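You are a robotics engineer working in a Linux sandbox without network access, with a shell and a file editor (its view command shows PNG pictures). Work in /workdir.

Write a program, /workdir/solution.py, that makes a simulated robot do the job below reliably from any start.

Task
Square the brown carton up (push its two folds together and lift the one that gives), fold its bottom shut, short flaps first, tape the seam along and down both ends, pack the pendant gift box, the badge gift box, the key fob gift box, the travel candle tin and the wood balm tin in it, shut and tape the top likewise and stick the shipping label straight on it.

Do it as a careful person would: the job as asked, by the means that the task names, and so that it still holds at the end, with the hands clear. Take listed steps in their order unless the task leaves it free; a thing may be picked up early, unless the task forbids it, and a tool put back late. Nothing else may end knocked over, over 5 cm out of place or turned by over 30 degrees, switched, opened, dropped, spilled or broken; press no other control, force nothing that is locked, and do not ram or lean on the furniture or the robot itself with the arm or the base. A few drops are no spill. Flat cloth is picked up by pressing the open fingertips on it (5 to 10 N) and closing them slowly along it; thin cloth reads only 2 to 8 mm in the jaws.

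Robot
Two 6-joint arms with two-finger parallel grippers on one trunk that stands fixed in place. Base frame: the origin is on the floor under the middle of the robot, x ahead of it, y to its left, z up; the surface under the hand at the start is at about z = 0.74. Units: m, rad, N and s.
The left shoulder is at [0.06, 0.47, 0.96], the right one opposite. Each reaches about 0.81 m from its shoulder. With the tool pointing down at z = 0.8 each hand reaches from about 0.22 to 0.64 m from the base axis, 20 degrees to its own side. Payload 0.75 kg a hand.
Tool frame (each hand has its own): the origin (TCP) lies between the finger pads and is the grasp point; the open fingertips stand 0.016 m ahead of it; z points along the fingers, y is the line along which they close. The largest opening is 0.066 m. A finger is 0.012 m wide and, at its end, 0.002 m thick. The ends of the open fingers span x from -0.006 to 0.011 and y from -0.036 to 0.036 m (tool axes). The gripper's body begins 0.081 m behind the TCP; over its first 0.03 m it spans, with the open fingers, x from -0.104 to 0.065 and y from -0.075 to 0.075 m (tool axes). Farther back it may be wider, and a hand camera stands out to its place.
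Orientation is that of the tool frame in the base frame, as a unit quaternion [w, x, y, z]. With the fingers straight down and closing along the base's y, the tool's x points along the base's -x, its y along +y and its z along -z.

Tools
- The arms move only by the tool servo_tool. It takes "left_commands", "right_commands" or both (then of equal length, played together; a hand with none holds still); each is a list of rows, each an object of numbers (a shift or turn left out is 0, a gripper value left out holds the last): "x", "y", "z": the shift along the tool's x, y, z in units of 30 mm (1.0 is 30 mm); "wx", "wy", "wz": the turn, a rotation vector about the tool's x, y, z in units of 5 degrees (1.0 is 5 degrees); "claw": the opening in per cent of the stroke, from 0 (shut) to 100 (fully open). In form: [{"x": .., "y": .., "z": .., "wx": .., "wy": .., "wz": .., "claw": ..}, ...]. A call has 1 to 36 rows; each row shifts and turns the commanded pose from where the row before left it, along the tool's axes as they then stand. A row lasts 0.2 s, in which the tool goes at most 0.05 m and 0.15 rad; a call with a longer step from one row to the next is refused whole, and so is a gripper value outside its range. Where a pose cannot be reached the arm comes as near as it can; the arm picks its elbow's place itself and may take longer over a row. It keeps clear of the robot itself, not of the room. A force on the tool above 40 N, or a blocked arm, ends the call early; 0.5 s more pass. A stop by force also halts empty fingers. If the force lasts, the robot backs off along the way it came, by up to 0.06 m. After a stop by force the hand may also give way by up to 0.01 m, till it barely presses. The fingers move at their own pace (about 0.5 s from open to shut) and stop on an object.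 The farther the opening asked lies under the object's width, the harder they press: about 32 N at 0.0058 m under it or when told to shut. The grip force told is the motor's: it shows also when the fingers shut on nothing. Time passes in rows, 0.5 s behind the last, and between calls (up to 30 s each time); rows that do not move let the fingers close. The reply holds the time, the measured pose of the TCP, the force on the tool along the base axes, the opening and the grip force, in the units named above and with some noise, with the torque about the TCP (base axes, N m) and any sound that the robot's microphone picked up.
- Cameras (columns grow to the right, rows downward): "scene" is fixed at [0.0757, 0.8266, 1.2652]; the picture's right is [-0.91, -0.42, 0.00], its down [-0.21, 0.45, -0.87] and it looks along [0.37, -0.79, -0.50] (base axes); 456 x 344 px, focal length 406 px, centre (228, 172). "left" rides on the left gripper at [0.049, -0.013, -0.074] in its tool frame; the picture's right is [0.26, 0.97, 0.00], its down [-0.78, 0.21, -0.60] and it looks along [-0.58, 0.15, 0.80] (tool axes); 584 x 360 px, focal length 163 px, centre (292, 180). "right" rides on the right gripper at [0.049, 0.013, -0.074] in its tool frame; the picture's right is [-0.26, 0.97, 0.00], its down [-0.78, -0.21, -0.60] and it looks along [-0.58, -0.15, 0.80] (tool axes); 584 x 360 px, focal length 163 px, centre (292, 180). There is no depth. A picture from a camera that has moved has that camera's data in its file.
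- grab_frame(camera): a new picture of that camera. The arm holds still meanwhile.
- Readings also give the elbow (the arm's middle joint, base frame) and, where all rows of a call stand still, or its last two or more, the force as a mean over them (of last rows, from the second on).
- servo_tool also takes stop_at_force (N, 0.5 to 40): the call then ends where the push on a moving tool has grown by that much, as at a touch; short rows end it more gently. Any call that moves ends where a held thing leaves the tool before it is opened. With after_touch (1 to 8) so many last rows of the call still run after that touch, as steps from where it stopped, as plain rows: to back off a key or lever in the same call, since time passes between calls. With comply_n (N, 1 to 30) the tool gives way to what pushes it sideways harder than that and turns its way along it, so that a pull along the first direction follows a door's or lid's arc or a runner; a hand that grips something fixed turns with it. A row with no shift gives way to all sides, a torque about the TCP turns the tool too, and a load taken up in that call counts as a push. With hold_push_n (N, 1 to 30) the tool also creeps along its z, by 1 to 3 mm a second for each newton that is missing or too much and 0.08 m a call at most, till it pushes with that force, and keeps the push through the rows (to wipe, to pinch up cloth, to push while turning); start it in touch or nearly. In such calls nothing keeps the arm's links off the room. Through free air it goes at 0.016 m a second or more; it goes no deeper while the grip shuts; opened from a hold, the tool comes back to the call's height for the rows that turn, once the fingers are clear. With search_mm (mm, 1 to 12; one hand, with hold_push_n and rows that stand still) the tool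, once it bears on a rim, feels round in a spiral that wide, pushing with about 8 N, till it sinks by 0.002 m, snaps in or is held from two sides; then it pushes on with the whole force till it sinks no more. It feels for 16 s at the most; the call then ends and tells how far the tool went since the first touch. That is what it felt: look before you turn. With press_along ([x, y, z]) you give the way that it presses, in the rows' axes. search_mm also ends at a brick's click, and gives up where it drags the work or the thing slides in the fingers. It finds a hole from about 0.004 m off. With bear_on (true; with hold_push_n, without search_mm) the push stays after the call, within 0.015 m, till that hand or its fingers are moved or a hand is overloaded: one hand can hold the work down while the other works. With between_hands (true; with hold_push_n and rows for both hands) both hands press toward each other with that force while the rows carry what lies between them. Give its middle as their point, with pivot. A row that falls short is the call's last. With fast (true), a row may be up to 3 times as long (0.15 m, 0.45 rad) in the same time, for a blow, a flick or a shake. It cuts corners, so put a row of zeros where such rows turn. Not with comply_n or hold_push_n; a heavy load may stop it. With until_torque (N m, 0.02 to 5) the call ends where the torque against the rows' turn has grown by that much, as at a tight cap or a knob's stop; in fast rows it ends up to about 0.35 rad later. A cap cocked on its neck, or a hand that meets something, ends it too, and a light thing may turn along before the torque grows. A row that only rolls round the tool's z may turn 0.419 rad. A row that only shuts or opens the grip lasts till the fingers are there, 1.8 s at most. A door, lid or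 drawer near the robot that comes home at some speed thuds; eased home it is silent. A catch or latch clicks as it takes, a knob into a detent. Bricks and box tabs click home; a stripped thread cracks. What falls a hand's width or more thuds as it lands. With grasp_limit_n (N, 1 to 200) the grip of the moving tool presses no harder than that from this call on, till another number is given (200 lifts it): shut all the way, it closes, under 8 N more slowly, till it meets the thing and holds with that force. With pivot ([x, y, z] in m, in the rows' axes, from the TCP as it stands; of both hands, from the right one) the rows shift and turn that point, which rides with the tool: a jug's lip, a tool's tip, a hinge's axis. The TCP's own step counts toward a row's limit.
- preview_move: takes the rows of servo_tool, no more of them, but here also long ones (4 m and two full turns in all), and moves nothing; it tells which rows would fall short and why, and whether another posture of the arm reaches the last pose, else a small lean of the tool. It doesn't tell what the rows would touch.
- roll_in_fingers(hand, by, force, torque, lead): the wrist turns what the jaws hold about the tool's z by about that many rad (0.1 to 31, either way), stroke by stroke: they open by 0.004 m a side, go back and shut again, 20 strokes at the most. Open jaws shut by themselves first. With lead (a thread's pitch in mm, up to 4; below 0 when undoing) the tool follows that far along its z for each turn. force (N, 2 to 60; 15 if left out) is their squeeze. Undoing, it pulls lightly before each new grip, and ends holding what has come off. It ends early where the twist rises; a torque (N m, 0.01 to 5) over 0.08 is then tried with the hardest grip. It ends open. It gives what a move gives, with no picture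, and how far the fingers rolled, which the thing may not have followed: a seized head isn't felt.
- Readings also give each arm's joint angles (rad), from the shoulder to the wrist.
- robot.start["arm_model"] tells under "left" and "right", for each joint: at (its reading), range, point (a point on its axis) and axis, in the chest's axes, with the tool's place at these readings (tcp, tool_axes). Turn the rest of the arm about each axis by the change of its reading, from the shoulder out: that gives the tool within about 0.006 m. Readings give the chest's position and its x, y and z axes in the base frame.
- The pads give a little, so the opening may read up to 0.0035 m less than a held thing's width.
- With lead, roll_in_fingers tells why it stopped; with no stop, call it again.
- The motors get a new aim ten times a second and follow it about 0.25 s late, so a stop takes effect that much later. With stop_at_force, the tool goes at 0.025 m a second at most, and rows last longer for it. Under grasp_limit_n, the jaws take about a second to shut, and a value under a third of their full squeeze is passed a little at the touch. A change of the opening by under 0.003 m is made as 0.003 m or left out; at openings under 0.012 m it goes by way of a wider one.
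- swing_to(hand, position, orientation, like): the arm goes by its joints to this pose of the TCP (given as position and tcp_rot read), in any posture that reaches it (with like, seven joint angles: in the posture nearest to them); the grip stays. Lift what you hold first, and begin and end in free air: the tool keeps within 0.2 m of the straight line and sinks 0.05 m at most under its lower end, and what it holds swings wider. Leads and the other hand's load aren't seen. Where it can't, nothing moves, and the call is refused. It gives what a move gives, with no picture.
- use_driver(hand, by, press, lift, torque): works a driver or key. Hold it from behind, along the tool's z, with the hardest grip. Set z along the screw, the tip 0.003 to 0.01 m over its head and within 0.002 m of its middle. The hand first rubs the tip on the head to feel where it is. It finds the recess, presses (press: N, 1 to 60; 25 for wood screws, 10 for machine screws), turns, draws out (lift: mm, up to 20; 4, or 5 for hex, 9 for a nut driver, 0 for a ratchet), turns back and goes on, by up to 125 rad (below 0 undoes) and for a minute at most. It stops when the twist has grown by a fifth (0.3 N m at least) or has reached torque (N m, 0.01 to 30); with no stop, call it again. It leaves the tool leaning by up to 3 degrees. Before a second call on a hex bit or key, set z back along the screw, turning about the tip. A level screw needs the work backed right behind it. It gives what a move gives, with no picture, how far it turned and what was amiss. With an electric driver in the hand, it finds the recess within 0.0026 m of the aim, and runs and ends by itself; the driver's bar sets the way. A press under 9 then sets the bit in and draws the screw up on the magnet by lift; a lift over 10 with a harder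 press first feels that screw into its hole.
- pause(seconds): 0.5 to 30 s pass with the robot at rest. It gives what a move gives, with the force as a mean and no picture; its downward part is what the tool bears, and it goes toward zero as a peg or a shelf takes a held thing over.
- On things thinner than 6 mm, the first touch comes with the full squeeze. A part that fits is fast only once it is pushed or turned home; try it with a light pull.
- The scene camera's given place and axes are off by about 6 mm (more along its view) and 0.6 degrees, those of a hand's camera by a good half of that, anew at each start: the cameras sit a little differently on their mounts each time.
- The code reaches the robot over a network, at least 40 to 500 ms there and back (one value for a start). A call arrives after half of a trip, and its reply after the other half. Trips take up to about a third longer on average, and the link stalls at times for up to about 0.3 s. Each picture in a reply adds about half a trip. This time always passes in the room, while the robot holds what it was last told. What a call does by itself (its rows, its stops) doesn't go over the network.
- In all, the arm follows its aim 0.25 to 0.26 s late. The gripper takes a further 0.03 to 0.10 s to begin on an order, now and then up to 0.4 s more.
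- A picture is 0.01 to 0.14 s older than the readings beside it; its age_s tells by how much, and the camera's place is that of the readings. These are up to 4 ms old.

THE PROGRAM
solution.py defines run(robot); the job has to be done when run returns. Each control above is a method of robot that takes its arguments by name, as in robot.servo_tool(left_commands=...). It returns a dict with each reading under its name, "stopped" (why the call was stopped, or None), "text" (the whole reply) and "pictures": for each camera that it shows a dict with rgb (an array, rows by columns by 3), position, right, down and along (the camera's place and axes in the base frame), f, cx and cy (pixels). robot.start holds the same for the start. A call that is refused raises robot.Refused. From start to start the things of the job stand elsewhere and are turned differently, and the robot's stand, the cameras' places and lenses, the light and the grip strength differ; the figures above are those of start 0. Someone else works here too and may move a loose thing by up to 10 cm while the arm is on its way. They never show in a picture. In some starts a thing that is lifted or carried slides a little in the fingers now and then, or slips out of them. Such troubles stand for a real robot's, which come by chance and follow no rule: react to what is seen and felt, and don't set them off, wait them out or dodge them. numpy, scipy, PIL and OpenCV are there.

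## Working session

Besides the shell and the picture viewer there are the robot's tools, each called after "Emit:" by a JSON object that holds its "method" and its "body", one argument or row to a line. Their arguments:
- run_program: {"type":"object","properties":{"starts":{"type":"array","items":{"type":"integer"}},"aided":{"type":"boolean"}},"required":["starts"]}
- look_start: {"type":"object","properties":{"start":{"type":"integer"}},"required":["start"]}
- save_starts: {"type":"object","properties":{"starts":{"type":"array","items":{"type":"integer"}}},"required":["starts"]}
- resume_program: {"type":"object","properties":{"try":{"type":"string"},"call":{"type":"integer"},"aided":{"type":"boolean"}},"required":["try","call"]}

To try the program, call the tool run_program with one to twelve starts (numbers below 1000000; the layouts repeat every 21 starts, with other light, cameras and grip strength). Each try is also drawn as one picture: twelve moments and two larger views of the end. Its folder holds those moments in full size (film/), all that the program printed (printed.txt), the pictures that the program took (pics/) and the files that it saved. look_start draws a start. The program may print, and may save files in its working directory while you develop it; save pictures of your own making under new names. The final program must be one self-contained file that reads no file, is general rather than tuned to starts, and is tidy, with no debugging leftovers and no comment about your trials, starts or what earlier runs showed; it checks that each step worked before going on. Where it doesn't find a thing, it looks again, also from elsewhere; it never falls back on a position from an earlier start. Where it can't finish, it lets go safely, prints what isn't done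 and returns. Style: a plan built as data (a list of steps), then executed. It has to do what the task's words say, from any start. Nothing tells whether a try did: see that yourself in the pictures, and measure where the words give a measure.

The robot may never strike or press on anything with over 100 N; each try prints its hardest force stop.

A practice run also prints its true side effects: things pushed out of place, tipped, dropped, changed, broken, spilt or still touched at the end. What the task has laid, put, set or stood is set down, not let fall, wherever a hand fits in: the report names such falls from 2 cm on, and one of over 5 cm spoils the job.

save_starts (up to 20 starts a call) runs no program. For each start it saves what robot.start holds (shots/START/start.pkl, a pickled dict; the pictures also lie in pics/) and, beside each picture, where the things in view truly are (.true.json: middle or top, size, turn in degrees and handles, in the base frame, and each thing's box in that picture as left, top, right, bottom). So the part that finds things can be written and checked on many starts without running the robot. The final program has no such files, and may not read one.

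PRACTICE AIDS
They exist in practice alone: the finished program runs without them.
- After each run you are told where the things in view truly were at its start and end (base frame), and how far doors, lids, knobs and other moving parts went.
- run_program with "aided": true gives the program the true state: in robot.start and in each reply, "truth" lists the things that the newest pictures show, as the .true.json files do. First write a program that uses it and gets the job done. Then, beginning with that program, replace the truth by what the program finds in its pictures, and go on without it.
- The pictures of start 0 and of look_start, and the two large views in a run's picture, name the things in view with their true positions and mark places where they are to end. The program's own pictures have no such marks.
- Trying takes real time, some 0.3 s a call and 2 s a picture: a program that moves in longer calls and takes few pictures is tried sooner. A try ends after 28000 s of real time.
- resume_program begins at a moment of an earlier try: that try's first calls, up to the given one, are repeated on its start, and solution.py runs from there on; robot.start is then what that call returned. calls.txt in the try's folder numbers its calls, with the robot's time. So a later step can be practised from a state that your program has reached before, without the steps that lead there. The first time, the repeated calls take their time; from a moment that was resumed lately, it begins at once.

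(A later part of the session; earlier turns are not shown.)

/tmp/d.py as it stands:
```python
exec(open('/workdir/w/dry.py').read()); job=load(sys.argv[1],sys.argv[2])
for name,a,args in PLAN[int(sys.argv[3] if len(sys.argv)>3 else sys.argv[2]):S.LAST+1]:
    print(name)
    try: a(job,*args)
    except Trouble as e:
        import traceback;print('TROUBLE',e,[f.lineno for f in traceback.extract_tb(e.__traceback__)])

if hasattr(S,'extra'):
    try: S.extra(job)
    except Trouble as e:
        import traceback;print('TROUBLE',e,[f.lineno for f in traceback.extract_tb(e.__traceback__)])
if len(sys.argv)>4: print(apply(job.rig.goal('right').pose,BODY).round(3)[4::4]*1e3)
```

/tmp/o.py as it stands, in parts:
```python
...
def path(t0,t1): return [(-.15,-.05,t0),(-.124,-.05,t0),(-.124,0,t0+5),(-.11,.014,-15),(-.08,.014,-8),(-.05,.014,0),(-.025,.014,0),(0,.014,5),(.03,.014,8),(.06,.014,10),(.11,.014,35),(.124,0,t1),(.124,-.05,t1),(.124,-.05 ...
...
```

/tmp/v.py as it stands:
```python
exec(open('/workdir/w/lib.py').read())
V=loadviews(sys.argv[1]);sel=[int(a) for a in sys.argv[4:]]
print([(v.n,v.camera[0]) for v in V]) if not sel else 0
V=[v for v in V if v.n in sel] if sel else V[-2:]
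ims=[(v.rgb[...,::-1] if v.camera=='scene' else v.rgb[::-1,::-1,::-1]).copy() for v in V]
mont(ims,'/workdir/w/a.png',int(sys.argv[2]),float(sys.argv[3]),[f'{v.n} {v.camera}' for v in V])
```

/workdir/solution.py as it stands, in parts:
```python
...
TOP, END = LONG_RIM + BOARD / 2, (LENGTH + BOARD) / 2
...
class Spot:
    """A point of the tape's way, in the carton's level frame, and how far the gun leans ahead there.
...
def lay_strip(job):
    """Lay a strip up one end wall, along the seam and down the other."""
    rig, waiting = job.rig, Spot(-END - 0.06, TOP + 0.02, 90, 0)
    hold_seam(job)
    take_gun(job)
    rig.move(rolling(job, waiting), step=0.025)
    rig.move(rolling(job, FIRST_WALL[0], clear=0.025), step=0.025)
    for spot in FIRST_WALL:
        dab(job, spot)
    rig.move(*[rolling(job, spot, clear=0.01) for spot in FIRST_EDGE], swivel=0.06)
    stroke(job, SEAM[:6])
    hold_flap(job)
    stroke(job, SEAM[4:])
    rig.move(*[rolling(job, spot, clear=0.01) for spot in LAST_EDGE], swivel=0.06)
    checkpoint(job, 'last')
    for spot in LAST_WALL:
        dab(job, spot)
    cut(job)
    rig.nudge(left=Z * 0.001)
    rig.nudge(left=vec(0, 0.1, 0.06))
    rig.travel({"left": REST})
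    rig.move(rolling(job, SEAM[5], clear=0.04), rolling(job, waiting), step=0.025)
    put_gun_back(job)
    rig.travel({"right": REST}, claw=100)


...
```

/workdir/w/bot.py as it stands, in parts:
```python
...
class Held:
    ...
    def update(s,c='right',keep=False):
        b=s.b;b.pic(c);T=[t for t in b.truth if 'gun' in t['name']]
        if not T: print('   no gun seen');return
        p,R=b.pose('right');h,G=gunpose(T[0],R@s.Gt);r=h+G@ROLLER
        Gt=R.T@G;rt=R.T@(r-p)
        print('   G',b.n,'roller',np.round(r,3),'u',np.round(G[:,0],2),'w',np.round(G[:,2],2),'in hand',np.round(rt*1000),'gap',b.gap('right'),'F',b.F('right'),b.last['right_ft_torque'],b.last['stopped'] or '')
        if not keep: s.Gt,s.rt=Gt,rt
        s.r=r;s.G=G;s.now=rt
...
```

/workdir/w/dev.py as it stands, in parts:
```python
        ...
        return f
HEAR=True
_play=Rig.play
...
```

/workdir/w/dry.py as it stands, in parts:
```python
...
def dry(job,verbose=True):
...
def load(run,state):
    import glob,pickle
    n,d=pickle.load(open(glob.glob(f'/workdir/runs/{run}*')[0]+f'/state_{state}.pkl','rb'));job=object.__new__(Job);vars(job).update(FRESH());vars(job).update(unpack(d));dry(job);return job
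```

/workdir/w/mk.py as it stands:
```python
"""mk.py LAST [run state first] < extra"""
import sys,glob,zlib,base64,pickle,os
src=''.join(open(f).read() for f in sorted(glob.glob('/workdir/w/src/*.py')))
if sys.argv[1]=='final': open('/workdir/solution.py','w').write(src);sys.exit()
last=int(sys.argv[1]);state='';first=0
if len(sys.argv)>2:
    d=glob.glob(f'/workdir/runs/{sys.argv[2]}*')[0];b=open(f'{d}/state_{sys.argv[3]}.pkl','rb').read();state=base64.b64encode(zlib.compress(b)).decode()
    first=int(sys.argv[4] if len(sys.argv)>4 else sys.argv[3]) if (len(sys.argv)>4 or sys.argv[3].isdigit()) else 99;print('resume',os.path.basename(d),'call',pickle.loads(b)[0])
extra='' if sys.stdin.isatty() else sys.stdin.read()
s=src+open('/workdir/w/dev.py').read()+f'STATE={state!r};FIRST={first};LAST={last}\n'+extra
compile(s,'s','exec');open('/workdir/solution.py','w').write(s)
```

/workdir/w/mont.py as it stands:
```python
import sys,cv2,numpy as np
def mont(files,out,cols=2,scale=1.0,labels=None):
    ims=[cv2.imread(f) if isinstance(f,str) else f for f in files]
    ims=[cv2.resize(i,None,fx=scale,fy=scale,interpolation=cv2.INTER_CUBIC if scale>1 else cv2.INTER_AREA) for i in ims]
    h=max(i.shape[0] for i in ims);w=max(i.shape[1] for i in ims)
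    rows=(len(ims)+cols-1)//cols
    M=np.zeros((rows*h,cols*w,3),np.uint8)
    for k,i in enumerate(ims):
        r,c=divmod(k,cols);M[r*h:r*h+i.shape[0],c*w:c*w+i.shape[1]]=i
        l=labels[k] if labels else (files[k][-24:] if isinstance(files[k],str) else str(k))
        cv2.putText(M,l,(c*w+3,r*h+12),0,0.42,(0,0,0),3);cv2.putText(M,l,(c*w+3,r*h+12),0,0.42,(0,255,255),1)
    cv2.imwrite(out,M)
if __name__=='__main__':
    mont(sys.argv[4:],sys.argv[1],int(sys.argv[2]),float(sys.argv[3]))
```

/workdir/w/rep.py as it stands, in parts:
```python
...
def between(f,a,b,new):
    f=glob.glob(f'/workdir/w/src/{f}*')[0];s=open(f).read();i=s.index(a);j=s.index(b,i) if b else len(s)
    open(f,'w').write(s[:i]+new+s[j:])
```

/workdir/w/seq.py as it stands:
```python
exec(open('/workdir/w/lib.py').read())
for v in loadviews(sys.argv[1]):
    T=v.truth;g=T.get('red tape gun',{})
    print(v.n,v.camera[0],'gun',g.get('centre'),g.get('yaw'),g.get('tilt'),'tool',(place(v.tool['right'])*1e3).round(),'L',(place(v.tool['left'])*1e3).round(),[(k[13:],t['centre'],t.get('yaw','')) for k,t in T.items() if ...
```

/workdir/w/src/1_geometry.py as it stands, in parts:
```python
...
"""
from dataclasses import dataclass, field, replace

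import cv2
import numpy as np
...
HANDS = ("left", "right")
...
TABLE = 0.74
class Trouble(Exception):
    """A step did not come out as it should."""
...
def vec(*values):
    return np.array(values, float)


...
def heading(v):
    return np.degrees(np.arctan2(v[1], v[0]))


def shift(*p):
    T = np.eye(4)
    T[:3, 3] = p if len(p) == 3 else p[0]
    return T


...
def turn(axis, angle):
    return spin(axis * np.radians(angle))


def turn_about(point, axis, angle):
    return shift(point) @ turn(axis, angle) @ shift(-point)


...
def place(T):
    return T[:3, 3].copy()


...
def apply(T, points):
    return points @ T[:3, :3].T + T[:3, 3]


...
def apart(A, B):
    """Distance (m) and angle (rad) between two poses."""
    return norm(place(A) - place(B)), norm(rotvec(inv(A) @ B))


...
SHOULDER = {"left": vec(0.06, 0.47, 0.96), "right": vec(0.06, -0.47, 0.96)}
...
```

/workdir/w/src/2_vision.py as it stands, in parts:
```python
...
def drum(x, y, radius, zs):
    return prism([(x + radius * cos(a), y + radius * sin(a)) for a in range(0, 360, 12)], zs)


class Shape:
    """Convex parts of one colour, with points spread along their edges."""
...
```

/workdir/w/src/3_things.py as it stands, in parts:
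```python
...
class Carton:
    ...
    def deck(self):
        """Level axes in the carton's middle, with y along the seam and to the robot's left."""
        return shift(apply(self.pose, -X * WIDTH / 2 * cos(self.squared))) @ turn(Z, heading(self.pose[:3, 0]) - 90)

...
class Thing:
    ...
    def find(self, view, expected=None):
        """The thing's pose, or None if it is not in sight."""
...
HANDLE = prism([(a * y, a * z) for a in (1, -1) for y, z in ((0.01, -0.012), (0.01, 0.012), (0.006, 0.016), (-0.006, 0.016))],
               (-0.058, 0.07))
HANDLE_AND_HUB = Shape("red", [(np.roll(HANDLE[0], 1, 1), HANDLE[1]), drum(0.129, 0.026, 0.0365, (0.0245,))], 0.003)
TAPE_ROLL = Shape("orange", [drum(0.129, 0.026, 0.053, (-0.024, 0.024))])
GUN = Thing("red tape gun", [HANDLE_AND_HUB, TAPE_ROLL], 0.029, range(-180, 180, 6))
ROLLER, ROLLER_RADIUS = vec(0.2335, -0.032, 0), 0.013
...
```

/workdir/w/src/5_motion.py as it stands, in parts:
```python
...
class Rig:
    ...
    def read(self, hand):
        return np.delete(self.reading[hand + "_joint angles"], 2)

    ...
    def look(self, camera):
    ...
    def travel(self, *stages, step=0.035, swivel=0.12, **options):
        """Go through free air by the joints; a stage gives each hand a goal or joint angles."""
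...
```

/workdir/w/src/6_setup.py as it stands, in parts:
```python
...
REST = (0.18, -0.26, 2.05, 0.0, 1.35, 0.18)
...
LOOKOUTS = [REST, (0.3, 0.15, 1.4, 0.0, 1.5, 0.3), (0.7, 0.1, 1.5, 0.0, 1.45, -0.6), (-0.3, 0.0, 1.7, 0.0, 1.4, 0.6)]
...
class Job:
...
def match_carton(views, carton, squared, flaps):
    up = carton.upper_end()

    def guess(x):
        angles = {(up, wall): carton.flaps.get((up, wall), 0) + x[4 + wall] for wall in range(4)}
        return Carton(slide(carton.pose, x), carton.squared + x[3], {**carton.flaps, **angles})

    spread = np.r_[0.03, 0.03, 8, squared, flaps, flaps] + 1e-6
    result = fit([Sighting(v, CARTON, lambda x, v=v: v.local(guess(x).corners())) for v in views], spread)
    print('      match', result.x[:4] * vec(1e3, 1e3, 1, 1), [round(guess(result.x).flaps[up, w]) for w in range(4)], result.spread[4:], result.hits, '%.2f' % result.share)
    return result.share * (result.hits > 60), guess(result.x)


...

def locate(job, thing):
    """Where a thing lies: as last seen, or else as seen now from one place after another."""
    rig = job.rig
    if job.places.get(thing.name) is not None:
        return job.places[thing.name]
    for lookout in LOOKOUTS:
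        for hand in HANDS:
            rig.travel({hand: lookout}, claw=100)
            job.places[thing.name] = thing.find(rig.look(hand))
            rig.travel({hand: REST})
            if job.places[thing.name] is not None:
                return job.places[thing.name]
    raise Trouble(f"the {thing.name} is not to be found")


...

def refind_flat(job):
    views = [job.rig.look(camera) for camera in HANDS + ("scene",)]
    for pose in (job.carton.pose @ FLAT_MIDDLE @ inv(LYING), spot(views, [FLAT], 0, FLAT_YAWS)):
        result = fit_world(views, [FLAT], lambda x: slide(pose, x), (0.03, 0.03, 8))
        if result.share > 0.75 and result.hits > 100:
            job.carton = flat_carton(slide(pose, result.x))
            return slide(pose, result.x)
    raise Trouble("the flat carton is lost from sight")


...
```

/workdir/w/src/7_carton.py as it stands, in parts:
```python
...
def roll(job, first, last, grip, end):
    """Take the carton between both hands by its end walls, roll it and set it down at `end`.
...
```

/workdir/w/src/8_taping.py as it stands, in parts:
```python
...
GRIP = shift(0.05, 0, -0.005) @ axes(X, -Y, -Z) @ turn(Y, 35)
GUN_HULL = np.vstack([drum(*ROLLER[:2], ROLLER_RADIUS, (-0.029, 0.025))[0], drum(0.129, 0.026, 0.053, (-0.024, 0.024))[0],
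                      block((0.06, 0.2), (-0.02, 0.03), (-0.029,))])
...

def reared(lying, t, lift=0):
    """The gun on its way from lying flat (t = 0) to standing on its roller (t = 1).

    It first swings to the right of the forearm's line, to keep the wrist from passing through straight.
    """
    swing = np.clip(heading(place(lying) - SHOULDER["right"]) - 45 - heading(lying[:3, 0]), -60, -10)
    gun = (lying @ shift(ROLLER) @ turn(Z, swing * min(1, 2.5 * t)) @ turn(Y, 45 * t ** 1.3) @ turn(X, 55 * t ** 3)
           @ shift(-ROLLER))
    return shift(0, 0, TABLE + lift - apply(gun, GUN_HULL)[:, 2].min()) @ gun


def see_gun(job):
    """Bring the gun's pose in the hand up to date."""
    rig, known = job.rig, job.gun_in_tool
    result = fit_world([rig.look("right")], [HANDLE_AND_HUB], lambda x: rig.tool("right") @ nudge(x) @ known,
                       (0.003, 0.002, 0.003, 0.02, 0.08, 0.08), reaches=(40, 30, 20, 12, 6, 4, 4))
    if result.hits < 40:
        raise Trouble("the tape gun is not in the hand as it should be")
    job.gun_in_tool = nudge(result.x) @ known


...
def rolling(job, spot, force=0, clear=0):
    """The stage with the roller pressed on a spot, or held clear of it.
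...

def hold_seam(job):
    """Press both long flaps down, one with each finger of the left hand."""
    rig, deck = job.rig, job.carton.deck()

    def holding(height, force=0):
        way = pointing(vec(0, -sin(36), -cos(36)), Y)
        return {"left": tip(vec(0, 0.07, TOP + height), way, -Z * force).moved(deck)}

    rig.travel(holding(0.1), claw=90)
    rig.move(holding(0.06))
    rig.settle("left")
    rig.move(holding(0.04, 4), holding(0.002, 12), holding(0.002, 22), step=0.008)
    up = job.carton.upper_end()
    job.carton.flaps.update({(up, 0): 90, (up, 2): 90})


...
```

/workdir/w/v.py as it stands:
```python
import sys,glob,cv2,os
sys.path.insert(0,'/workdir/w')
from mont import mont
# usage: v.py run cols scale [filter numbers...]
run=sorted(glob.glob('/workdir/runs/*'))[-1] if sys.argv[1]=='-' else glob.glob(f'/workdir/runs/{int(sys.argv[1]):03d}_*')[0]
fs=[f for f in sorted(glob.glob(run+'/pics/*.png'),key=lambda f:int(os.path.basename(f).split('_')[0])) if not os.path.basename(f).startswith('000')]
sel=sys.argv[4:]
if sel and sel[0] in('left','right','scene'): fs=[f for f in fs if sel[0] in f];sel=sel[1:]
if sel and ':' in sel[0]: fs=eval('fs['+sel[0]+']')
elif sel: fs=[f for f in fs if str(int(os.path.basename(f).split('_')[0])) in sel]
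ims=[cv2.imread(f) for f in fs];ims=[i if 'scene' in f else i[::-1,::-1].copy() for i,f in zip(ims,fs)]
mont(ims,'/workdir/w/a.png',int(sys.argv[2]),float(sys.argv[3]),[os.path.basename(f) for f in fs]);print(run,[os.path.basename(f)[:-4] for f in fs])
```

```bash
cat /workdir/w/dry.py /workdir/w/lib.py; cat /workdir/shots/14/*left*.true.json 2>/dev/null | head -c 3000; ls /workdir/shots/14 /workdir/shots/14/pics
```

```text
"""dry run of solution.py's plan on an ideal robot: checks reach, clearance"""
import sys,io,contextlib
sys.path.insert(0,'/workdir');sys.path.insert(0,'/workdir/w')
import solution as S,numpy as np
from solution import *
BODY=np.vstack([block((-.002,.008),(-.002,.002),(.016,)),block((-.02,.02),(-.078,.078),(-.071,-.096)),block((.04,.062),(-.03,.03),(-.071,-.091)),block((-.115,0),(-.02,.02),(-.094,-.139)),block((-.03,.03),(-.03,.03),(-.2,))])
SEEN=[];LOW=.76;NOM={'red tape gun':shift(.357,-.308,.769)@turn(Z,5)}
def TRY(f,*a):
    try: f(*a)
    except AttributeError: pass
import itertools
from scipy.spatial import cKDTree
SG=np.array(list(itertools.product((1,-1),repeat=6)))
def phantom(h,q):
    T,p,l=chain(h,q);return norm(np.linalg.solve(np.c_[np.cross(l,place(T)-p),l],(SG*FRICTION*STIFFNESS).T)[:3],axis=0).max()
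import json,glob
LAY={}
for n_ in range(5):
    T_={t['name']:t for f in glob.glob(f'/workdir/shots/{n_}/pics/*.true.json') for t in json.load(open(f))['things']}
    L_={k:(shift(vec(*t['centre']))@turn(Z,t['yaw']),vec(*t['size'])/2) for k,t in T_.items() if 'carton' not in k and 'feeder' not in k}
    L_['feeder']=(L_['shipping label'][0]@shift(0,.026,-.038),vec(.06,.059,.0375))
    G_=shift(.407 if n_==2 else .357,-.308,.769)@turn(Z,5);L_['gun']=(G_@shift(.006,0,0),vec(.064,.016,.016))
    for a_ in(0,30,60): L_[f'gun roll{a_}']=(G_@shift(.129,.026,0)@turn(Z,a_),vec(.046,.046,.029))
    L_['gun head']=(G_@shift(.2,-.012,0),vec(.047,.034,.029));LAY[n_]=L_
def dense(xs,ys,zs): return block(*[np.linspace(a,b,2+int(abs(b-a)/.012)) for a,b in(xs,ys,zs)])
DENSE=np.vstack([dense((-.02,.02),(-.078,.078),(-.071,-.096)),dense((.04,.062),(-.03,.03),(-.071,-.091)),dense((-.115,0),(-.02,.02),(-.094,-.139)),dense((-.03,.03),(-.03,.03),(-.096,-.2))])
def fingers(g): return np.vstack([block((-.002-.012*t,.008+.012*t),(s*g/2,s*(g/2+.002+.022*min(1,2*t))),(.016-.087*t,)) for s in(1,-1) for t in np.linspace(0,1,8)])
import os
CLAW={'left':.066,'right':.066};SKIP=set(os.environ.get('SKIP','').split());ONLY=[int(c) for c in os.environ.get('ONLY','01234')]
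def boardgap(job,h,Q):
    P=np.vstack([apply(forward(h,q),DENSE) for q in Q]);m=1
    for B in job.carton.boards():
        E=np.array([B[4]-B[0],B[2]-B[0],B[1]-B[0]]);L=norm(E,axis=1);d=abs((P-B.mean(0))@(E/L[:,None]).T)-L/2;m=min(m,(norm(np.maximum(d,0),axis=1)+np.minimum(d.max(1),0)).min())
    return m
def near(h,Q):
    P=np.vstack([apply(forward(h,q),np.vstack([DENSE,fingers(CLAW[h])])) for q in Q]);P=P[P[:,2]<.83];o={}
    for n in ONLY:
        for k,(T,half) in LAY[n].items():
            if len(P) and not any(s in k for s in SKIP):
                d=abs(apply(inv(T),P))-half;d=(norm(np.maximum(d,0),axis=1)+np.minimum(d.max(1),0)).min()
                if d<min(.008,o.get(k[:5],(1,))[0]): o[k[:5]]=(d,n)
    return ' '.join(f'{k}@{n}:{d*1e3:.0f}' for k,(d,n) in o.items())
def dry(job,verbose=True):
    rig=job.rig;rig.robot=type('R',(),dict(n=0,log=[],Refused=KeyError,T={}))()
    def play(self,tracks,claw=None,**o):
        out=[]
        for h,t in tracks.items():
            for q,g in t: self.arms[h].command(q,g)
            Q=np.array([q for q,g in t]);B=np.vstack([apply(forward(h,q),BODY[4:]) for q in Q]);r=max(norm(apply(forward(h,q),-Z*.2)-SHOULDER[h]) for q in Q)
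            ph=max(phantom(h,q) for q in Q);m=min((Q-JOINT_LOW).min(),(JOINT_HIGH-Q).min());slab=B[B[:,0]<.165]
            w=[t_ for t_,c in((f'reach {r:.3f} phantom {ph:.0f}',ph>31),(f'margin {m:.2f}',m<.15),(f'q5 {abs(Q[:,4]).min():.2f}',abs(Q[:,4]).min()<.2),(f'low {B[:,2].min():.3f}',B[:,2].min()<LOW),('slab %.3f'%slab[:,2].min() if len(slab) else '',len(slab)>0 and slab[:,2].min()<.87),(f'far {B[:,0].max():.2f}',B[:,0].max()>.66 and abs(B[B[:,0]>.66][:,1]).min()<.22)) if c]
            c=claw.get(h) if isinstance(claw,dict) else claw
            if c is not None: CLAW[h]=c*.00066
            nr=near(h,Q);w+=[nr] if nr else []
            if os.environ.get('BOARD') and boardgap(job,h,Q)<.016: w.append('board %.0f'%(boardgap(job,h,Q)*1e3))
            if w: out.append(f"{h} {len(t)} rows to {place(t[-1][1].pose)*1e3} q {Q[-1].round(2).tolist()} "+' '.join(w))
            self.reading=dict(self.reading);self.reading[h+'_joint angles']=np.insert(Q[-1]-self.arms[h].offset,2,0)
        n=max(len(t) for t in tracks.values());PT=lambda h,k:apply(forward(h,tracks[h][k][0] if h in tracks else self.arms[h].q),np.vstack([DENSE,fingers(CLAW[h])]))
        d=min(cKDTree(PT('left',k)).query(PT('right',k))[0].min() for k in range(n))
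        if d<.04: out.append(f'hands {d:.3f}')
        L=[f.lineno for f in __import__('traceback').extract_stack() if f.filename.endswith('solution.py')][:-1]
        if out and (L not in SEEN or os.environ.get('BOARD')): SEEN.append(L);print('  line',L,*out)
    def swing(self,h,q): self.arms[h].anchor(q)
    Rig.play=play;Rig.swing=swing;Rig.look=lambda s,c:None;Rig.call=lambda *a,**k:None
    NOM.update({k:T for k,(T,h) in LAY[ONLY[-1]].items() if k.endswith(('box','tin'))});job.places.update(NOM);S.holds=lambda *a:True;Thing.match=lambda s,v,p,*a:(1,p)
    S.approach=lambda job,hand,th,above: (job.rig.travel({hand:above(NOM[th.name])}),job.places.update({th.name:NOM[th.name]}),NOM[th.name])[2];Rig.gap=lambda s,h:.02
    S.item=S.st=S.truth=S.gun=S.see_gun=S.checkpoint=lambda *a,**k:None;S.is_taped0=S.is_taped;S.is_taped=lambda job:(TRY(S.is_taped0,job),True)[1];S.track=lambda *a,**k:True
def load(run,state):
    import glob,pickle
    n,d=pickle.load(open(glob.glob(f'/workdir/runs/{run}*')[0]+f'/state_{state}.pkl','rb'));job=object.__new__(Job);vars(job).update(FRESH());vars(job).update(unpack(d));dry(job);return job
import glob,pickle,time,sys,os
for f in sorted(glob.glob('/workdir/w/src/*.py')): exec(compile(open(f).read(),f,'exec'))
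np.set_printoptions(suppress=True,linewidth=200,precision=2)
sys.path.insert(0,'/workdir/w')
from mont import mont
def j6(q): return np.array([q[i] for i in(0,1,3,4,5,6)])
def mkview(pic,cam,white,joints=None):
    v=View(pic,white);v.camera=cam
    if cam!='scene': v.joints=inverse(cam,v.told@inv(MOUNT[cam]),joints) if 0 else joints;v.in_tool=inv(forward(cam,joints))@v.told
    return v
def overlay(v,shape,C,edge=None,scale=1):
    im=cv2.resize(v.rgb[...,::-1],None,fx=scale,fy=scale,interpolation=cv2.INTER_CUBIC)
    P=shape.points(C)
    for p in v.pixel(P[P[:,2]>.015]): cv2.circle(im,tuple(np.clip((p+.5)*scale,-9,9999).astype(int).tolist()),0,(255,0,0))
    if edge is not None:
        for p in edge: cv2.circle(im,tuple(((p+.5)*scale).astype(int).tolist()),1,(0,255,0))
    return im
BODY=np.vstack([block((-.002,.008),(-.035,.035),(.016,)),block((-.02,.02),(-.078,.078),(-.071,-.096)),block((.04,.062),(-.03,.03),(-.071,-.091)),block((-.115,0),(-.02,.02),(-.094,-.139)),block((-.03,.03),(-.03,.03),(-.2,))])
def loadviews(run):
    out=[]
    for d in pickle.load(open(glob.glob(f'/workdir/runs/{run}*')[0]+'/views.pkl','rb')):
        P=d['pose'];v=View(dict(rgb=d['rgb'],position=P[:3,3],right=P[:3,0],down=P[:3,1],along=P[:3,2],f=d['focal'],cx=d['centre'][0]+.5,cy=d['centre'][1]+.5),d['white'])
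        v.camera=d['camera'];v.n=d['n'];v.truth={t['name']:t for t in d['truth']};v.tool=d['tool'];v.gap=d['gap'];out.append(v)
    return out
def rectify(v,T,xs,ys,res=.0005,grid=.02,gamma=.8):
    us=np.arange(*xs,res);ws=np.arange(ys[1],ys[0],-res);U,W=np.meshgrid(us,ws)
    uv=v.pixel(v.local(apply(T,np.dstack([U,W,0*U])))).astype(np.float32)
    im=cv2.remap((255*(v.rgb[...,::-1]/255.)**gamma).astype(np.uint8),uv[...,0],uv[...,1],cv2.INTER_CUBIC)
    for u in np.arange(np.ceil(xs[0]/grid)*grid,xs[1]-res,grid):
        i=int((u-xs[0])/res);im[::5,i]=(255,0,0);cv2.putText(im,'%d'%round(u*1000),(i-12,25),0,.35,(0,0,0),1)
    for w in np.arange(np.ceil(ys[0]/grid)*grid,ys[1],grid):
        i=min(int((ys[1]-w)/res),len(ws)-1);im[i,::5]=(255,0,0);cv2.putText(im,'%d'%round(w*1000),(0,i),0,.35,(0,0,0),1)
    return im
/workdir/shots/14:
pics
start.pkl

/workdir/shots/14/pics:
000_left.json
000_left.png
000_left.true.json
000_right.json
000_right.png
000_right.true.json
000_scene.json
000_scene.png
000_scene.true.json
```

View /workdir/start0/pics/000_scene.png

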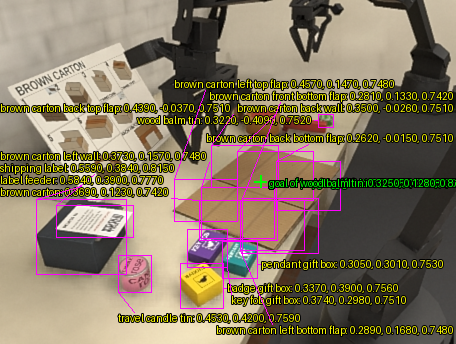

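```bash
cd /workdir; python3 - <<'E'
import sys;sys.path.insert(0,'/workdir/w');from rep import *
between('8_','def reared','def see_gun','''def reared(lying, t, lift=0):
    """The gun on its way from lying flat (t = 0) to standing on its roller (t = 1).

    It swings to the right of the forearm's line meanwhile, to keep the wrist from passing through straight.
    """
    swing = np.clip(heading(place(lying) - SHOULDER["right"]) - 33 - heading(lying[:3, 0]), -50, -10)
    gun = lying @ turn_about(HUB, Z, swing * t) @ shift(ROLLER) @ turn(Y, 45 * t) @ turn(X, 55 * t ** 3) @ shift(-ROLLER)
    return shift(0, 0, TABLE + lift - apply(gun, GUN_HULL)[:, 2].min()) @ gun


''')
rep('3_','''HANDLE_AND_HUB = Shape("red", [(np.roll(HANDLE[0], 1, 1), HANDLE[1]), drum(0.129, 0.026, 0.0365, (0.0245,))], 0.003)
TAPE_ROLL = Shape("orange", [drum(0.129, 0.026, 0.053, (-0.024, 0.024))])''','''HUB = vec(0.129, 0.026, 0)
HANDLE_AND_HUB = Shape("red", [(np.roll(HANDLE[0], 1, 1), HANDLE[1]), drum(*HUB[:2], 0.0365, (0.0245,))], 0.003)
TAPE_ROLL = Shape("orange", [drum(*HUB[:2], 0.053, (-0.024, 0.024))])''')
rep('8_','drum(0.129, 0.026, 0.053, (-0.024, 0.024))[0]','TAPE_ROLL.corners')
rep('6_',"    print('      match', result.x[:4] * vec(1e3, 1e3, 1, 1), [round(guess(result.x).flaps[up, w]) for w in range(4)], result.spread[4:], result.hits, '%.2f' % result.share)","    print('      match', [round(guess(result.x).flaps[up, w]) for w in range(4)], result.hits, '%.2f' % result.share)")
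E
python3 w/mk.py 6 065 6 </dev/null; SKIP="gun" python3 /tmp/d.py 065 6; sed -i 's/^HEAR=True/HEAR=False/' w/dev.py; python3 w/mk.py 18 </dev/null
```

```text
resume 065_start14 call 111
tape the bottom
  line [1360, 1322] right 16 rows to [ 218.7  125.8 1038.2] q [1.62, 0.77, 0.92, -1.3, 1.35, 0.51] reach 0.567 phantom 33
  line [1360, 1325, 1239] right 1 rows to [ 220.1  124.4 1033.2] q [1.62, 0.77, 0.94, -1.3, 1.34, 0.53] reach 0.564 phantom 32
  line [1360, 1325, 1241] right 1 rows to [ 220.1  124.4 1033.2] q [1.62, 0.77, 0.94, -1.3, 1.34, 0.53] reach 0.564 phantom 32
  line [1360, 1325, 1246] right 3 rows to [ 225.8  118.8 1033.2] q [1.61, 0.74, 0.99, -1.31, 1.33, 0.55] reach 0.562 phantom 32
  line [1360, 1325, 1253] right 2 rows to [ 220.1  124.4 1033.2] q [1.62, 0.77, 0.94, -1.3, 1.34, 0.53] reach 0.564 phantom 32
  line [1360, 1326, 1304] right 7 rows to [ 253.3   91.4 1137.4] q [1.51, 0.49, 0.96, -0.99, 1.22, 0.52] reach 0.562 phantom 32
  line [1360, 1330] right 18 rows to [ 560.8 -214.3 1136.3] q [0.35, 0.17, 1.38, 0.54, 0.75, -0.67] reach 0.580 phantom 41
```

```bash
cd /workdir; python3 - <<'E'
import sys;sys.path.insert(0,'/workdir/w');from rep import *
rep('8_','Spot(-END - 0.06, TOP + 0.02, 90, 0)','Spot(-END - 0.04, TOP + 0.025, 90, -20)')
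E
python3 w/mk.py 6 065 6 </dev/null; SKIP="gun" python3 /tmp/d.py 065 6 | grep -v "phantom 3[23]$"; python3 w/mk.py 18 080 18 </dev/null;  SKIP="gun box tin" python3 /tmp/d.py 080 18; python3 w/mk.py 18 </dev/null; sed -n '1330p' solution.py
```

```text
resume 065_start14 call 111
tape the bottom
  line [1360, 1330] right 20 rows to [ 589.8 -243.1 1119.2] q [0.19, 0.31, 1.26, 0.86, 0.97, -0.7] reach 0.580 phantom 41
resume 080_start14 call 498
tape the top
  line [1360, 1325, 1239] right 2 rows to [225.3 121.2 921. ] q [1.61, 0.89, 1.1, -1.38, 1.27, 0.81] slab 0.866
  line [1360, 1325, 1241] right 1 rows to [225.3 121.2 921. ] q [1.61, 0.89, 1.1, -1.38, 1.27, 0.81] slab 0.866
  line [1360, 1325, 1246] right 3 rows to [231.  115.6 921. ] q [1.6, 0.87, 1.15, -1.39, 1.25, 0.83] slab 0.866
  line [1360, 1325, 1253] right 2 rows to [225.3 121.2 921. ] q [1.61, 0.89, 1.1, -1.38, 1.27, 0.81] slab 0.866
    rig.move(rolling(job, SEAM[5], clear=0.04), rolling(job, waiting), step=0.025)
```

```bash
cd /workdir; python3 w/mk.py 6 065 6 </dev/null; cat > /tmp/e.py <<'E'
exec(open('/workdir/w/dry.py').read()); job=load('065','6'); job.gun_in_tool=inv(GRIP)
for s in (0,-.06,-.11,-.15,-.18):
    for h in (.0,.025,):
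        o=[]
        for lean in (20,10,0,-20,-40,-56):
            g=rolling(job,Spot(s,TOP+h,90,lean))['right'];o.append('%.3f'%norm(apply(g.pose,-Z*.2)-SHOULDER['right']))
        print(s,h,*o)
print(place(job.carton.deck()),heading(job.carton.deck()[:3,0]))
E
python3 /tmp/e.py; python3 w/mk.py 18 </dev/null
```

```text
resume 065_start14 call 111
0 0.0 0.466 0.462 0.459 0.455 0.453 0.454
0 0.025 0.481 0.477 0.474 0.468 0.463 0.461
-0.06 0.0 0.457 0.460 0.463 0.472 0.481 0.488
-0.06 0.025 0.472 0.475 0.478 0.485 0.491 0.494
-0.11 0.0 0.455 0.464 0.473 0.491 0.508 0.520
-0.11 0.025 0.470 0.479 0.488 0.504 0.518 0.526
-0.15 0.0 0.458 0.471 0.484 0.510 0.533 0.547
-0.15 0.025 0.472 0.486 0.498 0.522 0.542 0.553
-0.18 0.0 0.462 0.478 0.494 0.526 0.552 0.569
-0.18 0.025 0.477 0.493 0.508 0.537 0.561 0.574
[ 0.4 -0.1  0.9] 45.17332529270999
```

```bash
cd /workdir; python3 - <<'E'
import sys;sys.path.insert(0,'/workdir/w');from rep import *
rep('8_','Spot(-END - 0.04, TOP + 0.025, 90, -20)','Spot(-END - 0.06, TOP + 0.02, 90, 0)')
E
python3 w/mk.py 18 </dev/null
```

```text
(no output)
```

Emit:
{"method": "run_program", "body": {
  "starts": [4],
  "aided": true
}}

```text
start 4: the program ran to its end; ended at 391 s after 275 calls; force stops 0; side effects: none; picture: runs/082_start4/film.png
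truly, at the start (base frame, m): brown carton middle [0.425, 0.105, 0.742], turned -90.0 degrees; pendant gift box middle [0.31, 0.295, 0.753], turned -86.0 degrees; brown carton inside top [0.38, 0.105, 0.818], turned -90.0 degrees; badge gift box middle [0.315, 0.39, 0.756], turned -96.0 degrees; key fob gift box middle [0.395, 0.3, 0.751], turned -93.0 degrees; travel candle tin middle [0.405, 0.4, 0.759], turned -90.0 degrees; wood balm tin middle [0.435, -0.39, 0.752], turned -90.0 degrees; shipping label middle [0.54, 0.34, 0.815], turned -90.0 degrees; brown carton back bottom flap middle [0.336, -0.045, 0.751], turned to 0.0 degrees (shut 90.0, open 0.0); brown carton front bottom flap middle [0.336, 0.105, 0.742], turned to 0.0 degrees (shut 90.0, open 0.0); brown carton back wall middle [0.425, -0.045, 0.751], turned to 178.0 degrees (shut 90.0, open 0.0); brown carton left bottom flap middle [0.34, 0.14, 0.748], turned to 0.0 degrees (shut 90.0, open 0.0); brown carton left wall middle [0.425, 0.14, 0.748], turned to 2.0 degrees (shut 90.0, open 0.0); label feeder middle [0.566, 0.34, 0.777], turned -90.0 degrees; brown carton back top flap middle [0.514, -0.045, 0.751], turned to 0.0 degrees (shut 90.0, open 0.0); brown carton front top flap middle [0.514, 0.105, 0.742], turned to 0.0 degrees (shut 90.0, open 0.0)
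truly, at the end (base frame, m): brown carton middle [0.473, 0.236, 0.877], turned -4.0 degrees; pendant gift box middle [0.31, 0.295, 0.753], turned -86.0 degrees; brown carton inside top [0.471, 0.203, 0.794], turned -4.0 degrees; badge gift box middle [0.315, 0.39, 0.756], turned -96.0 degrees; key fob gift box middle [0.396, 0.302, 0.751], turned -94.0 degrees; travel candle tin middle [0.405, 0.4, 0.759], turned -90.0 degrees; wood balm tin middle [0.435, -0.39, 0.752], turned -90.0 degrees; shipping label middle [0.54, 0.34, 0.815], turned -90.0 degrees; brown carton front top flap middle [0.469, 0.181, 0.947], turned to -0.8 degrees (shut 90.0, open 0.0); brown carton left top flap middle [0.357, 0.131, 0.896], turned to 0.0 degrees (shut 90.0, open 0.0); brown carton left wall middle [0.361, 0.183, 0.829], turned to 87.4 degrees (shut 90.0, open 0.0); brown carton back top flap middle [0.467, 0.061, 0.851], turned to 0.9 degrees (shut 90.0, open 0.0); brown carton left bottom flap middle [0.4, 0.208, 0.797], turned to 96.2 degrees (shut 90.0, open 0.0); brown carton front bottom flap middle [0.475, 0.261, 0.799], turned to 47.6 degrees (shut 90.0, open 0.0); brown carton back wall middle [0.471, 0.115, 0.781], turned to 92.6 degrees (shut 90.0, open 0.0); red tape gun middle [0.449, -0.284, 0.769], turned 5.0 degrees
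truly, parts that move: brown carton back bottom flap turns from 90 (shut) to 0 (open) degrees: 0 at the start, 0 to 90.5 on the way, 51.6 at the end; brown carton front bottom flap turns from 90 (shut) to 0 (open) degrees: 0 at the start, 0 to 90.5 on the way, 47.6 at the end; brown carton back wall turns from 90 (shut) to 0 (open) degrees: 178 at the start, 45 to 178 on the way, 92.6 at the end; brown carton left bottom flap turns from 90 (shut) to 0 (open) degrees: 0 at the start, 0 to 172 on the way, 96.2 at the end; brown carton left wall turns from 90 (shut) to 0 (open) degrees: 2 at the start, 2 to 135 on the way, 87.4 at the end; brown carton back top flap turns from 90 (shut) to 0 (open) degrees: 0 at the start, -3.3 to 0.9 on the way, 0.9 at the end; brown carton front top flap turns from 90 (shut) to 0 (open) degrees: 0 at the start, -0.8 to 1.8 on the way, -0.8 at the end; brown carton left top flap turns from 90 (shut) to 0 (open) degrees: 0 at the start, 0 to 0 on the way, 0 at the end
[0] look round and calibrate the arms: done, call 29, t 60.6
   >> 29  front [0.425, 0.105, 0.742] yaw 0.0 tilt 0 est [417.3 102.9 742. ] 0.2 2 wall 2.0
[1] lay the flat carton straight: done, call 41, t 74.8
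   >> 41  front [0.418, 0.1, 0.742] yaw 0.0 tilt 0 est [410.   97.7 742. ] -0.4 2 wall 2.0
      match [0, 0, 0, 0] 612 0.94
[2] square the carton up: done, call 59, t 109.2
   >> 59  front [0.416, -0.013, 0.742] yaw -2.0 tilt 0 est [408.9 -14.  742. ] -1.6 77 wall 77.6
      match [0, 0, 0, 0] 691 0.96
[3] stand it bottom up: done, call 74, t 138.6
   >> 74  c [390.2   1.8 866.2] yaw -2.6 est-true [-5.9 -1.5 -0.2] -0.2 sq 90.0 wall 90.9
      match [0, 98, 0, 98] 665 0.95
[4] fold the bottom's short flaps: done, call 91, t 168.8
   >> 91  c [426.1 -79.  866.1] yaw 45.8 est-true [-5.7  4.4 -0.1] 0.3 sq 88.2 wall 88.3 lb 98 rb 98
   >> 96  c [425.2 -80.6 866.1] yaw 45.9 est-true [-3.9  5.  -0.1] 0.2 sq 88.2 wall 87.4 lb 98 fb 35 bb 27 rb 98
      match [47, 98, 48, 98] 518 0.94
[5] fold the bottom's long flaps: done, call 102, t 184.3
   >> 102  c [423.9 -81.  866.1] yaw 45.8 est-true [-4.6  5.1 -0.1] 1.2 sq 87.8 wall 87.4 lb 98 fb 46 ft 2 bb 46 rb 98
   G 145 f9 at 6,-85,-40 e-t -6,4,-0 t-59 l2 y-5 miss 2,40,4 F -1,1,-4 g21.8
   G 162 f9 at 8,-83,-22 e-t -8,3,-1 t-65 l2 y-5 miss 1,40,3 F 4,-4,-5 g21.8
   G 176 f9 at 8,-86,-6 e-t -8,4,0 t-66 l1 y-5 miss 3,38,1 F 6,-6,-6 g21.8
   G 184  at -4,-101,4 e-t -5,3,-1 t1 l2 y-3 miss -6,-3,-11 F -0,0,-1 g21.8
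   G 186  at -6,-1,1 e-t -4,4,-1 t0 l2 y-3 miss -5,-2,-14 F 10,-1,-2 g21.8
   G 199  at -5,-23,-1 e-t -7,3,1 t1 l2 y-1 miss -8,-5,-13 F -1,-1,-2 g21.8
   G 201  at -7,98,3 e-t -5,5,-1 t10 l2 y-1 miss -5,-2,-12 F -5,-2,-4 g21.8
   G 218 f9 at 1,76,8 e-t -6,8,-1 t64 l2 y2 miss 2,-47,11 F 0,-0,-6 g21.8
   G 235 f9 at 2,77,-16 e-t -8,6,-1 t64 l2 y2 miss 1,-47,8 F 0,-2,-5 g21.8
   G 252 f9 at 2,76,-33 e-t -8,8,-1 t64 l2 y2 miss 2,-47,11 F -1,1,-4 g21.8
      match [90, 98, 90, 98] 14 0.02
      match [90, 98, 90, 98] 24 0.04
      match [90, 98, 90, 98] 30 0.04
      match [90, 98, 90, 98] 42 0.05
      match [90, 98, 90, 98] 19 0.03
      match [90, 98, 90, 98] 16 0.03
      match [90, 98, 90, 98] 17 0.02
      match [90, 98, 90, 98] 55 0.07
      match [90, 98, 90, 98] 28 0.04
FAILED at call 274 Trouble the carton does not look as it should ['tape:1361', 'is_taped:1338', 'track:879']
   >> 275  c [471.4 176.5 829.4] yaw 87.3 est-true [-259.5   42.    36.6] -40.2 sq 87.8 wall 87.4 lb 96 fb 48
```

```bash
cd /workdir; python3 w/seq.py 082 | sed -n '28,42p' | cut -c1-330; ls runs/082_start4 runs/082_start4/film
```

```text
91 s gun None None None tool [ 352. -260. 1046.] L [ 353.  171. 1046.] [('', [0.372, -0.133, 0.866], -44.0), ('right wall', [0.507, -0.156, 0.866], ''), ('back wall', [0.481, -0.025, 0.866], '')]
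96 s gun None None None tool [ 389. -120.  983.] L [457. -28. 975.] [('', [0.37, -0.134, 0.866], -43.0), ('back wall', [0.48, -0.027, 0.866], ''), ('right wall', [0.507, -0.157, 0.866], '')]
100 l gun None None None tool [ 351. -262. 1046.] L [ 351.  167. 1045.] [('', [0.369, -0.135, 0.866], -43.0), ('right wall', [0.506, -0.158, 0.866], ''), ('back wall', [0.479, -0.027, 0.866], '')]
101 r gun None None None tool [ 351. -262. 1046.] L [ 351.  167. 1045.] [('', [0.369, -0.135, 0.866], -43.0), ('right wall', [0.506, -0.158, 0.866], ''), ('back wall', [0.479, -0.027, 0.866], '')]
102 s gun None None None tool [ 351. -262. 1046.] L [ 351.  167. 1045.] [('', [0.369, -0.135, 0.866], -43.0), ('right wall', [0.506, -0.158, 0.866], ''), ('back wall', [0.479, -0.027, 0.866], '')]
110 l gun [0.449, -0.283, 0.769] 5.0 0 tool [ 350. -263. 1046.] L [ 329.  421. 1001.] [('', [0.472, 0.22, 0.881], 1.0)]
113 r gun [0.449, -0.283, 0.769] 5.0 0 tool [ 328. -420. 1001.] L [ 329.  421. 1001.] [('', [0.472, 0.22, 0.881], 1.0)]
116 r gun [0.449, -0.283, 0.769] 5.0 0 tool [ 398. -307.  853.] L [ 327.  422. 1000.] [('', [0.472, 0.22, 0.881], 1.0)]
124 r gun [0.449, -0.282, 0.769] 5.0 0 tool [ 402. -304.  765.] L [ 327.  421. 1000.] [('', [0.472, 0.22, 0.881], 1.0)]
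127 r gun [0.515, -0.3, 0.943] -5.0 66 tool [ 467. -305.  961.] L [ 326.  422. 1000.] [('', [0.472, 0.22, 0.881], 1.0)]
131 r gun [0.624, -0.262, 0.911] 136.0 91 tool [ 638. -280.  947.] L [ 326.  422. 1000.] [('', [0.472, 0.22, 0.881], 1.0)]
145 r gun [0.602, -0.227, 0.908] 141.0 88 tool [ 621. -244.  943.] L [ 326.  422. 1000.] [('', [0.472, 0.22, 0.881], 1.0)]
148 r gun [0.631, -0.271, 0.918] 137.0 90 tool [ 648. -290.  951.] L [ 326.  422. 1000.] [('', [0.472, 0.22, 0.881], 1.0)]
162 r gun [0.603, -0.227, 0.912] 141.0 88 tool [ 624. -247.  943.] L [ 326.  422. 1000.] [('', [0.472, 0.22, 0.881], 1.0)]
165 r gun [0.631, -0.27, 0.931] 137.0 90 tool [ 649. -291.  963.] L [ 326.  422. 1000.] [('', [0.472, 0.22, 0.881], 1.0)]
runs/082_start4:
calls.txt
film
film.png
log.pkl
pics
printed.txt
solution.py
state_1.pkl
state_2.pkl
state_3.pkl
state_4.pkl
state_5.pkl
state_6.pkl
state_last.pkl
views.pkl

runs/082_start4/film:
00_0s.png
01_26s.png
02_55s.png
03_75s.png
04_104s.png
05_127s.png
06_160s.png
07_185s.png
08_235s.png
09_291s.png
10_363s.png
11_391s.png
```

View /workdir/runs/082_start4/film.png

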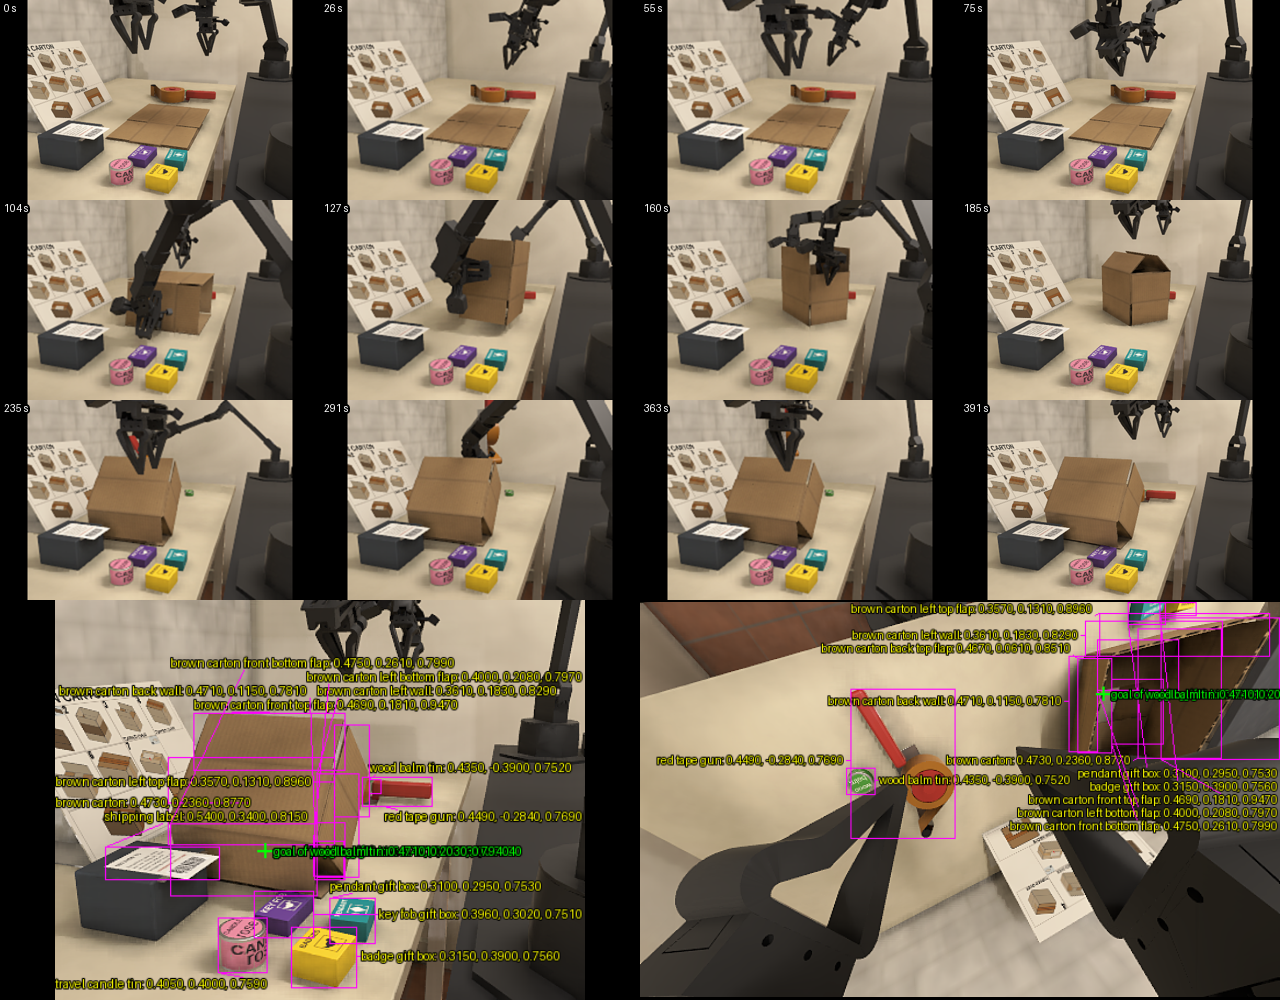

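```bash
cd /workdir/runs/082_start4; ls -l --time-style=full-iso state_* views.pkl film.png solution.py | awk '{print $7,$9}'; cat ../../shots/4/pics/000_scene.true.json | python3 -c "
import json,sys
for t in json.load(sys.stdin)['things']:
    if 'label' in t['name']: print(t)"; cd /workdir; python3 /tmp/v.py 082 1 1
```

```text
00:00:00.000000000 film.png
11:32:04.103982012 solution.py
11:32:45.943469058 state_1.pkl
11:32:59.604590934 state_2.pkl
11:33:36.882833472 state_3.pkl
11:34:08.204525935 state_4.pkl
11:34:38.901742375 state_5.pkl
11:34:52.889672181 state_6.pkl
11:36:55.867291771 state_last.pkl
11:38:28.648869306 views.pkl
{'name': 'shipping label', 'centre': [0.54, 0.34, 0.815], 'size': [0.076, 0.114, 0.0], 'yaw': -90.0, 'tilt': 0, 'foot_top_z': [0.814, 0.816], 'box': [43, 212, 141, 240]}
{'name': 'label feeder', 'centre': [0.566, 0.34, 0.777], 'size': [0.12, 0.118, 0.075], 'yaw': -90.0, 'tilt': 0, 'foot_top_z': [0.74, 0.815], 'box': [17, 207, 132, 294]}
[(3, 's'), (5, 'l'), (7, 'l'), (9, 'l'), (11, 'l'), (13, 'l'), (15, 'l'), (18, 'r'), (20, 'r'), (22, 'r'), (24, 'r'), (26, 'r'), (28, 'r'), (31, 'l'), (32, 'r'), (33, 's'), (39, 'l'), (40, 'r'), (41, 's'), (57, 'l'), (58, 'r'), (59, 's'), (72, 'l'), (73, 'r'), (74, 's'), (89, 'l'), (90, 'r'), (91, 's'), (96, 's'), (100, 'l'), (101, 'r'), (102, 's'), (110, 'l'), (113, 'r'), (116, 'r'), (124, 'r'), (127, 'r'), (131, 'r'), (145, 'r'), (148, 'r'), (162, 'r'), (165, 'r'), (176, 'r'), (180, 'r'), (184, 'r'), (186, 'r'), (193, 'r'), (199, 'r'), (201, 'r'), (205, 'r'), (218, 'r'), (221, 'r'), (235, 'r'), (238, 'r'), (252, 'r'), (263, 'r'), (266, 'r'), (272, 'l'), (273, 'r'), (274, 's'), (275, 's')]
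```

```bash
cd /workdir; python3 - <<'E'
import sys;sys.path.insert(0,'/workdir/w');from rep import *
between('6_','def locate','def refind_flat','''def search(job, things, hands=HANDS):
    """Look from one place after another, till it is known where each of these things lies."""
    rig = job.rig
    for lookout, hand in product(LOOKOUTS, hands):
        missing = [thing for thing in things if job.places.get(thing.name) is None]
        if missing:
            rig.travel({hand: lookout}, claw=100)
            view = rig.look(hand)
            rig.travel({hand: REST})
            job.places.update({thing.name: thing.find(view) for thing in missing})
    for thing in things:
        if job.places[thing.name] is None:
            raise Trouble(f"the {thing.name} is not to be found")


def locate(job, thing, hands=HANDS):
    search(job, [thing], hands)
    return job.places[thing.name]


def approach(job, hand, thing, above):
    """Bring the hand to above(pose) of a thing that may have been moved; returns its pose."""
    for _ in range(6):
        pose = locate(job, thing, [hand])
        job.rig.travel({hand: above(pose)}, claw=100)
        found = job.places[thing.name] = thing.find(job.rig.look(hand), pose)
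        if found is not None and apart(found, pose)[0] < 0.012:
            return found
    raise Trouble(f"the {thing.name} is not where it is expected")


''')
rep('1_','from dataclasses import dataclass, field, replace\n','from dataclasses import dataclass, field, replace\nfrom itertools import product\n')
rep('8_','    hold_seam(job)\n    take_gun','    locate(job, GUN, ["right"])\n    hold_seam(job)\n    take_gun')
E
python3 w/mk.py 18 082 6 </dev/null
```

```text
resume 082_start4 call 102
```

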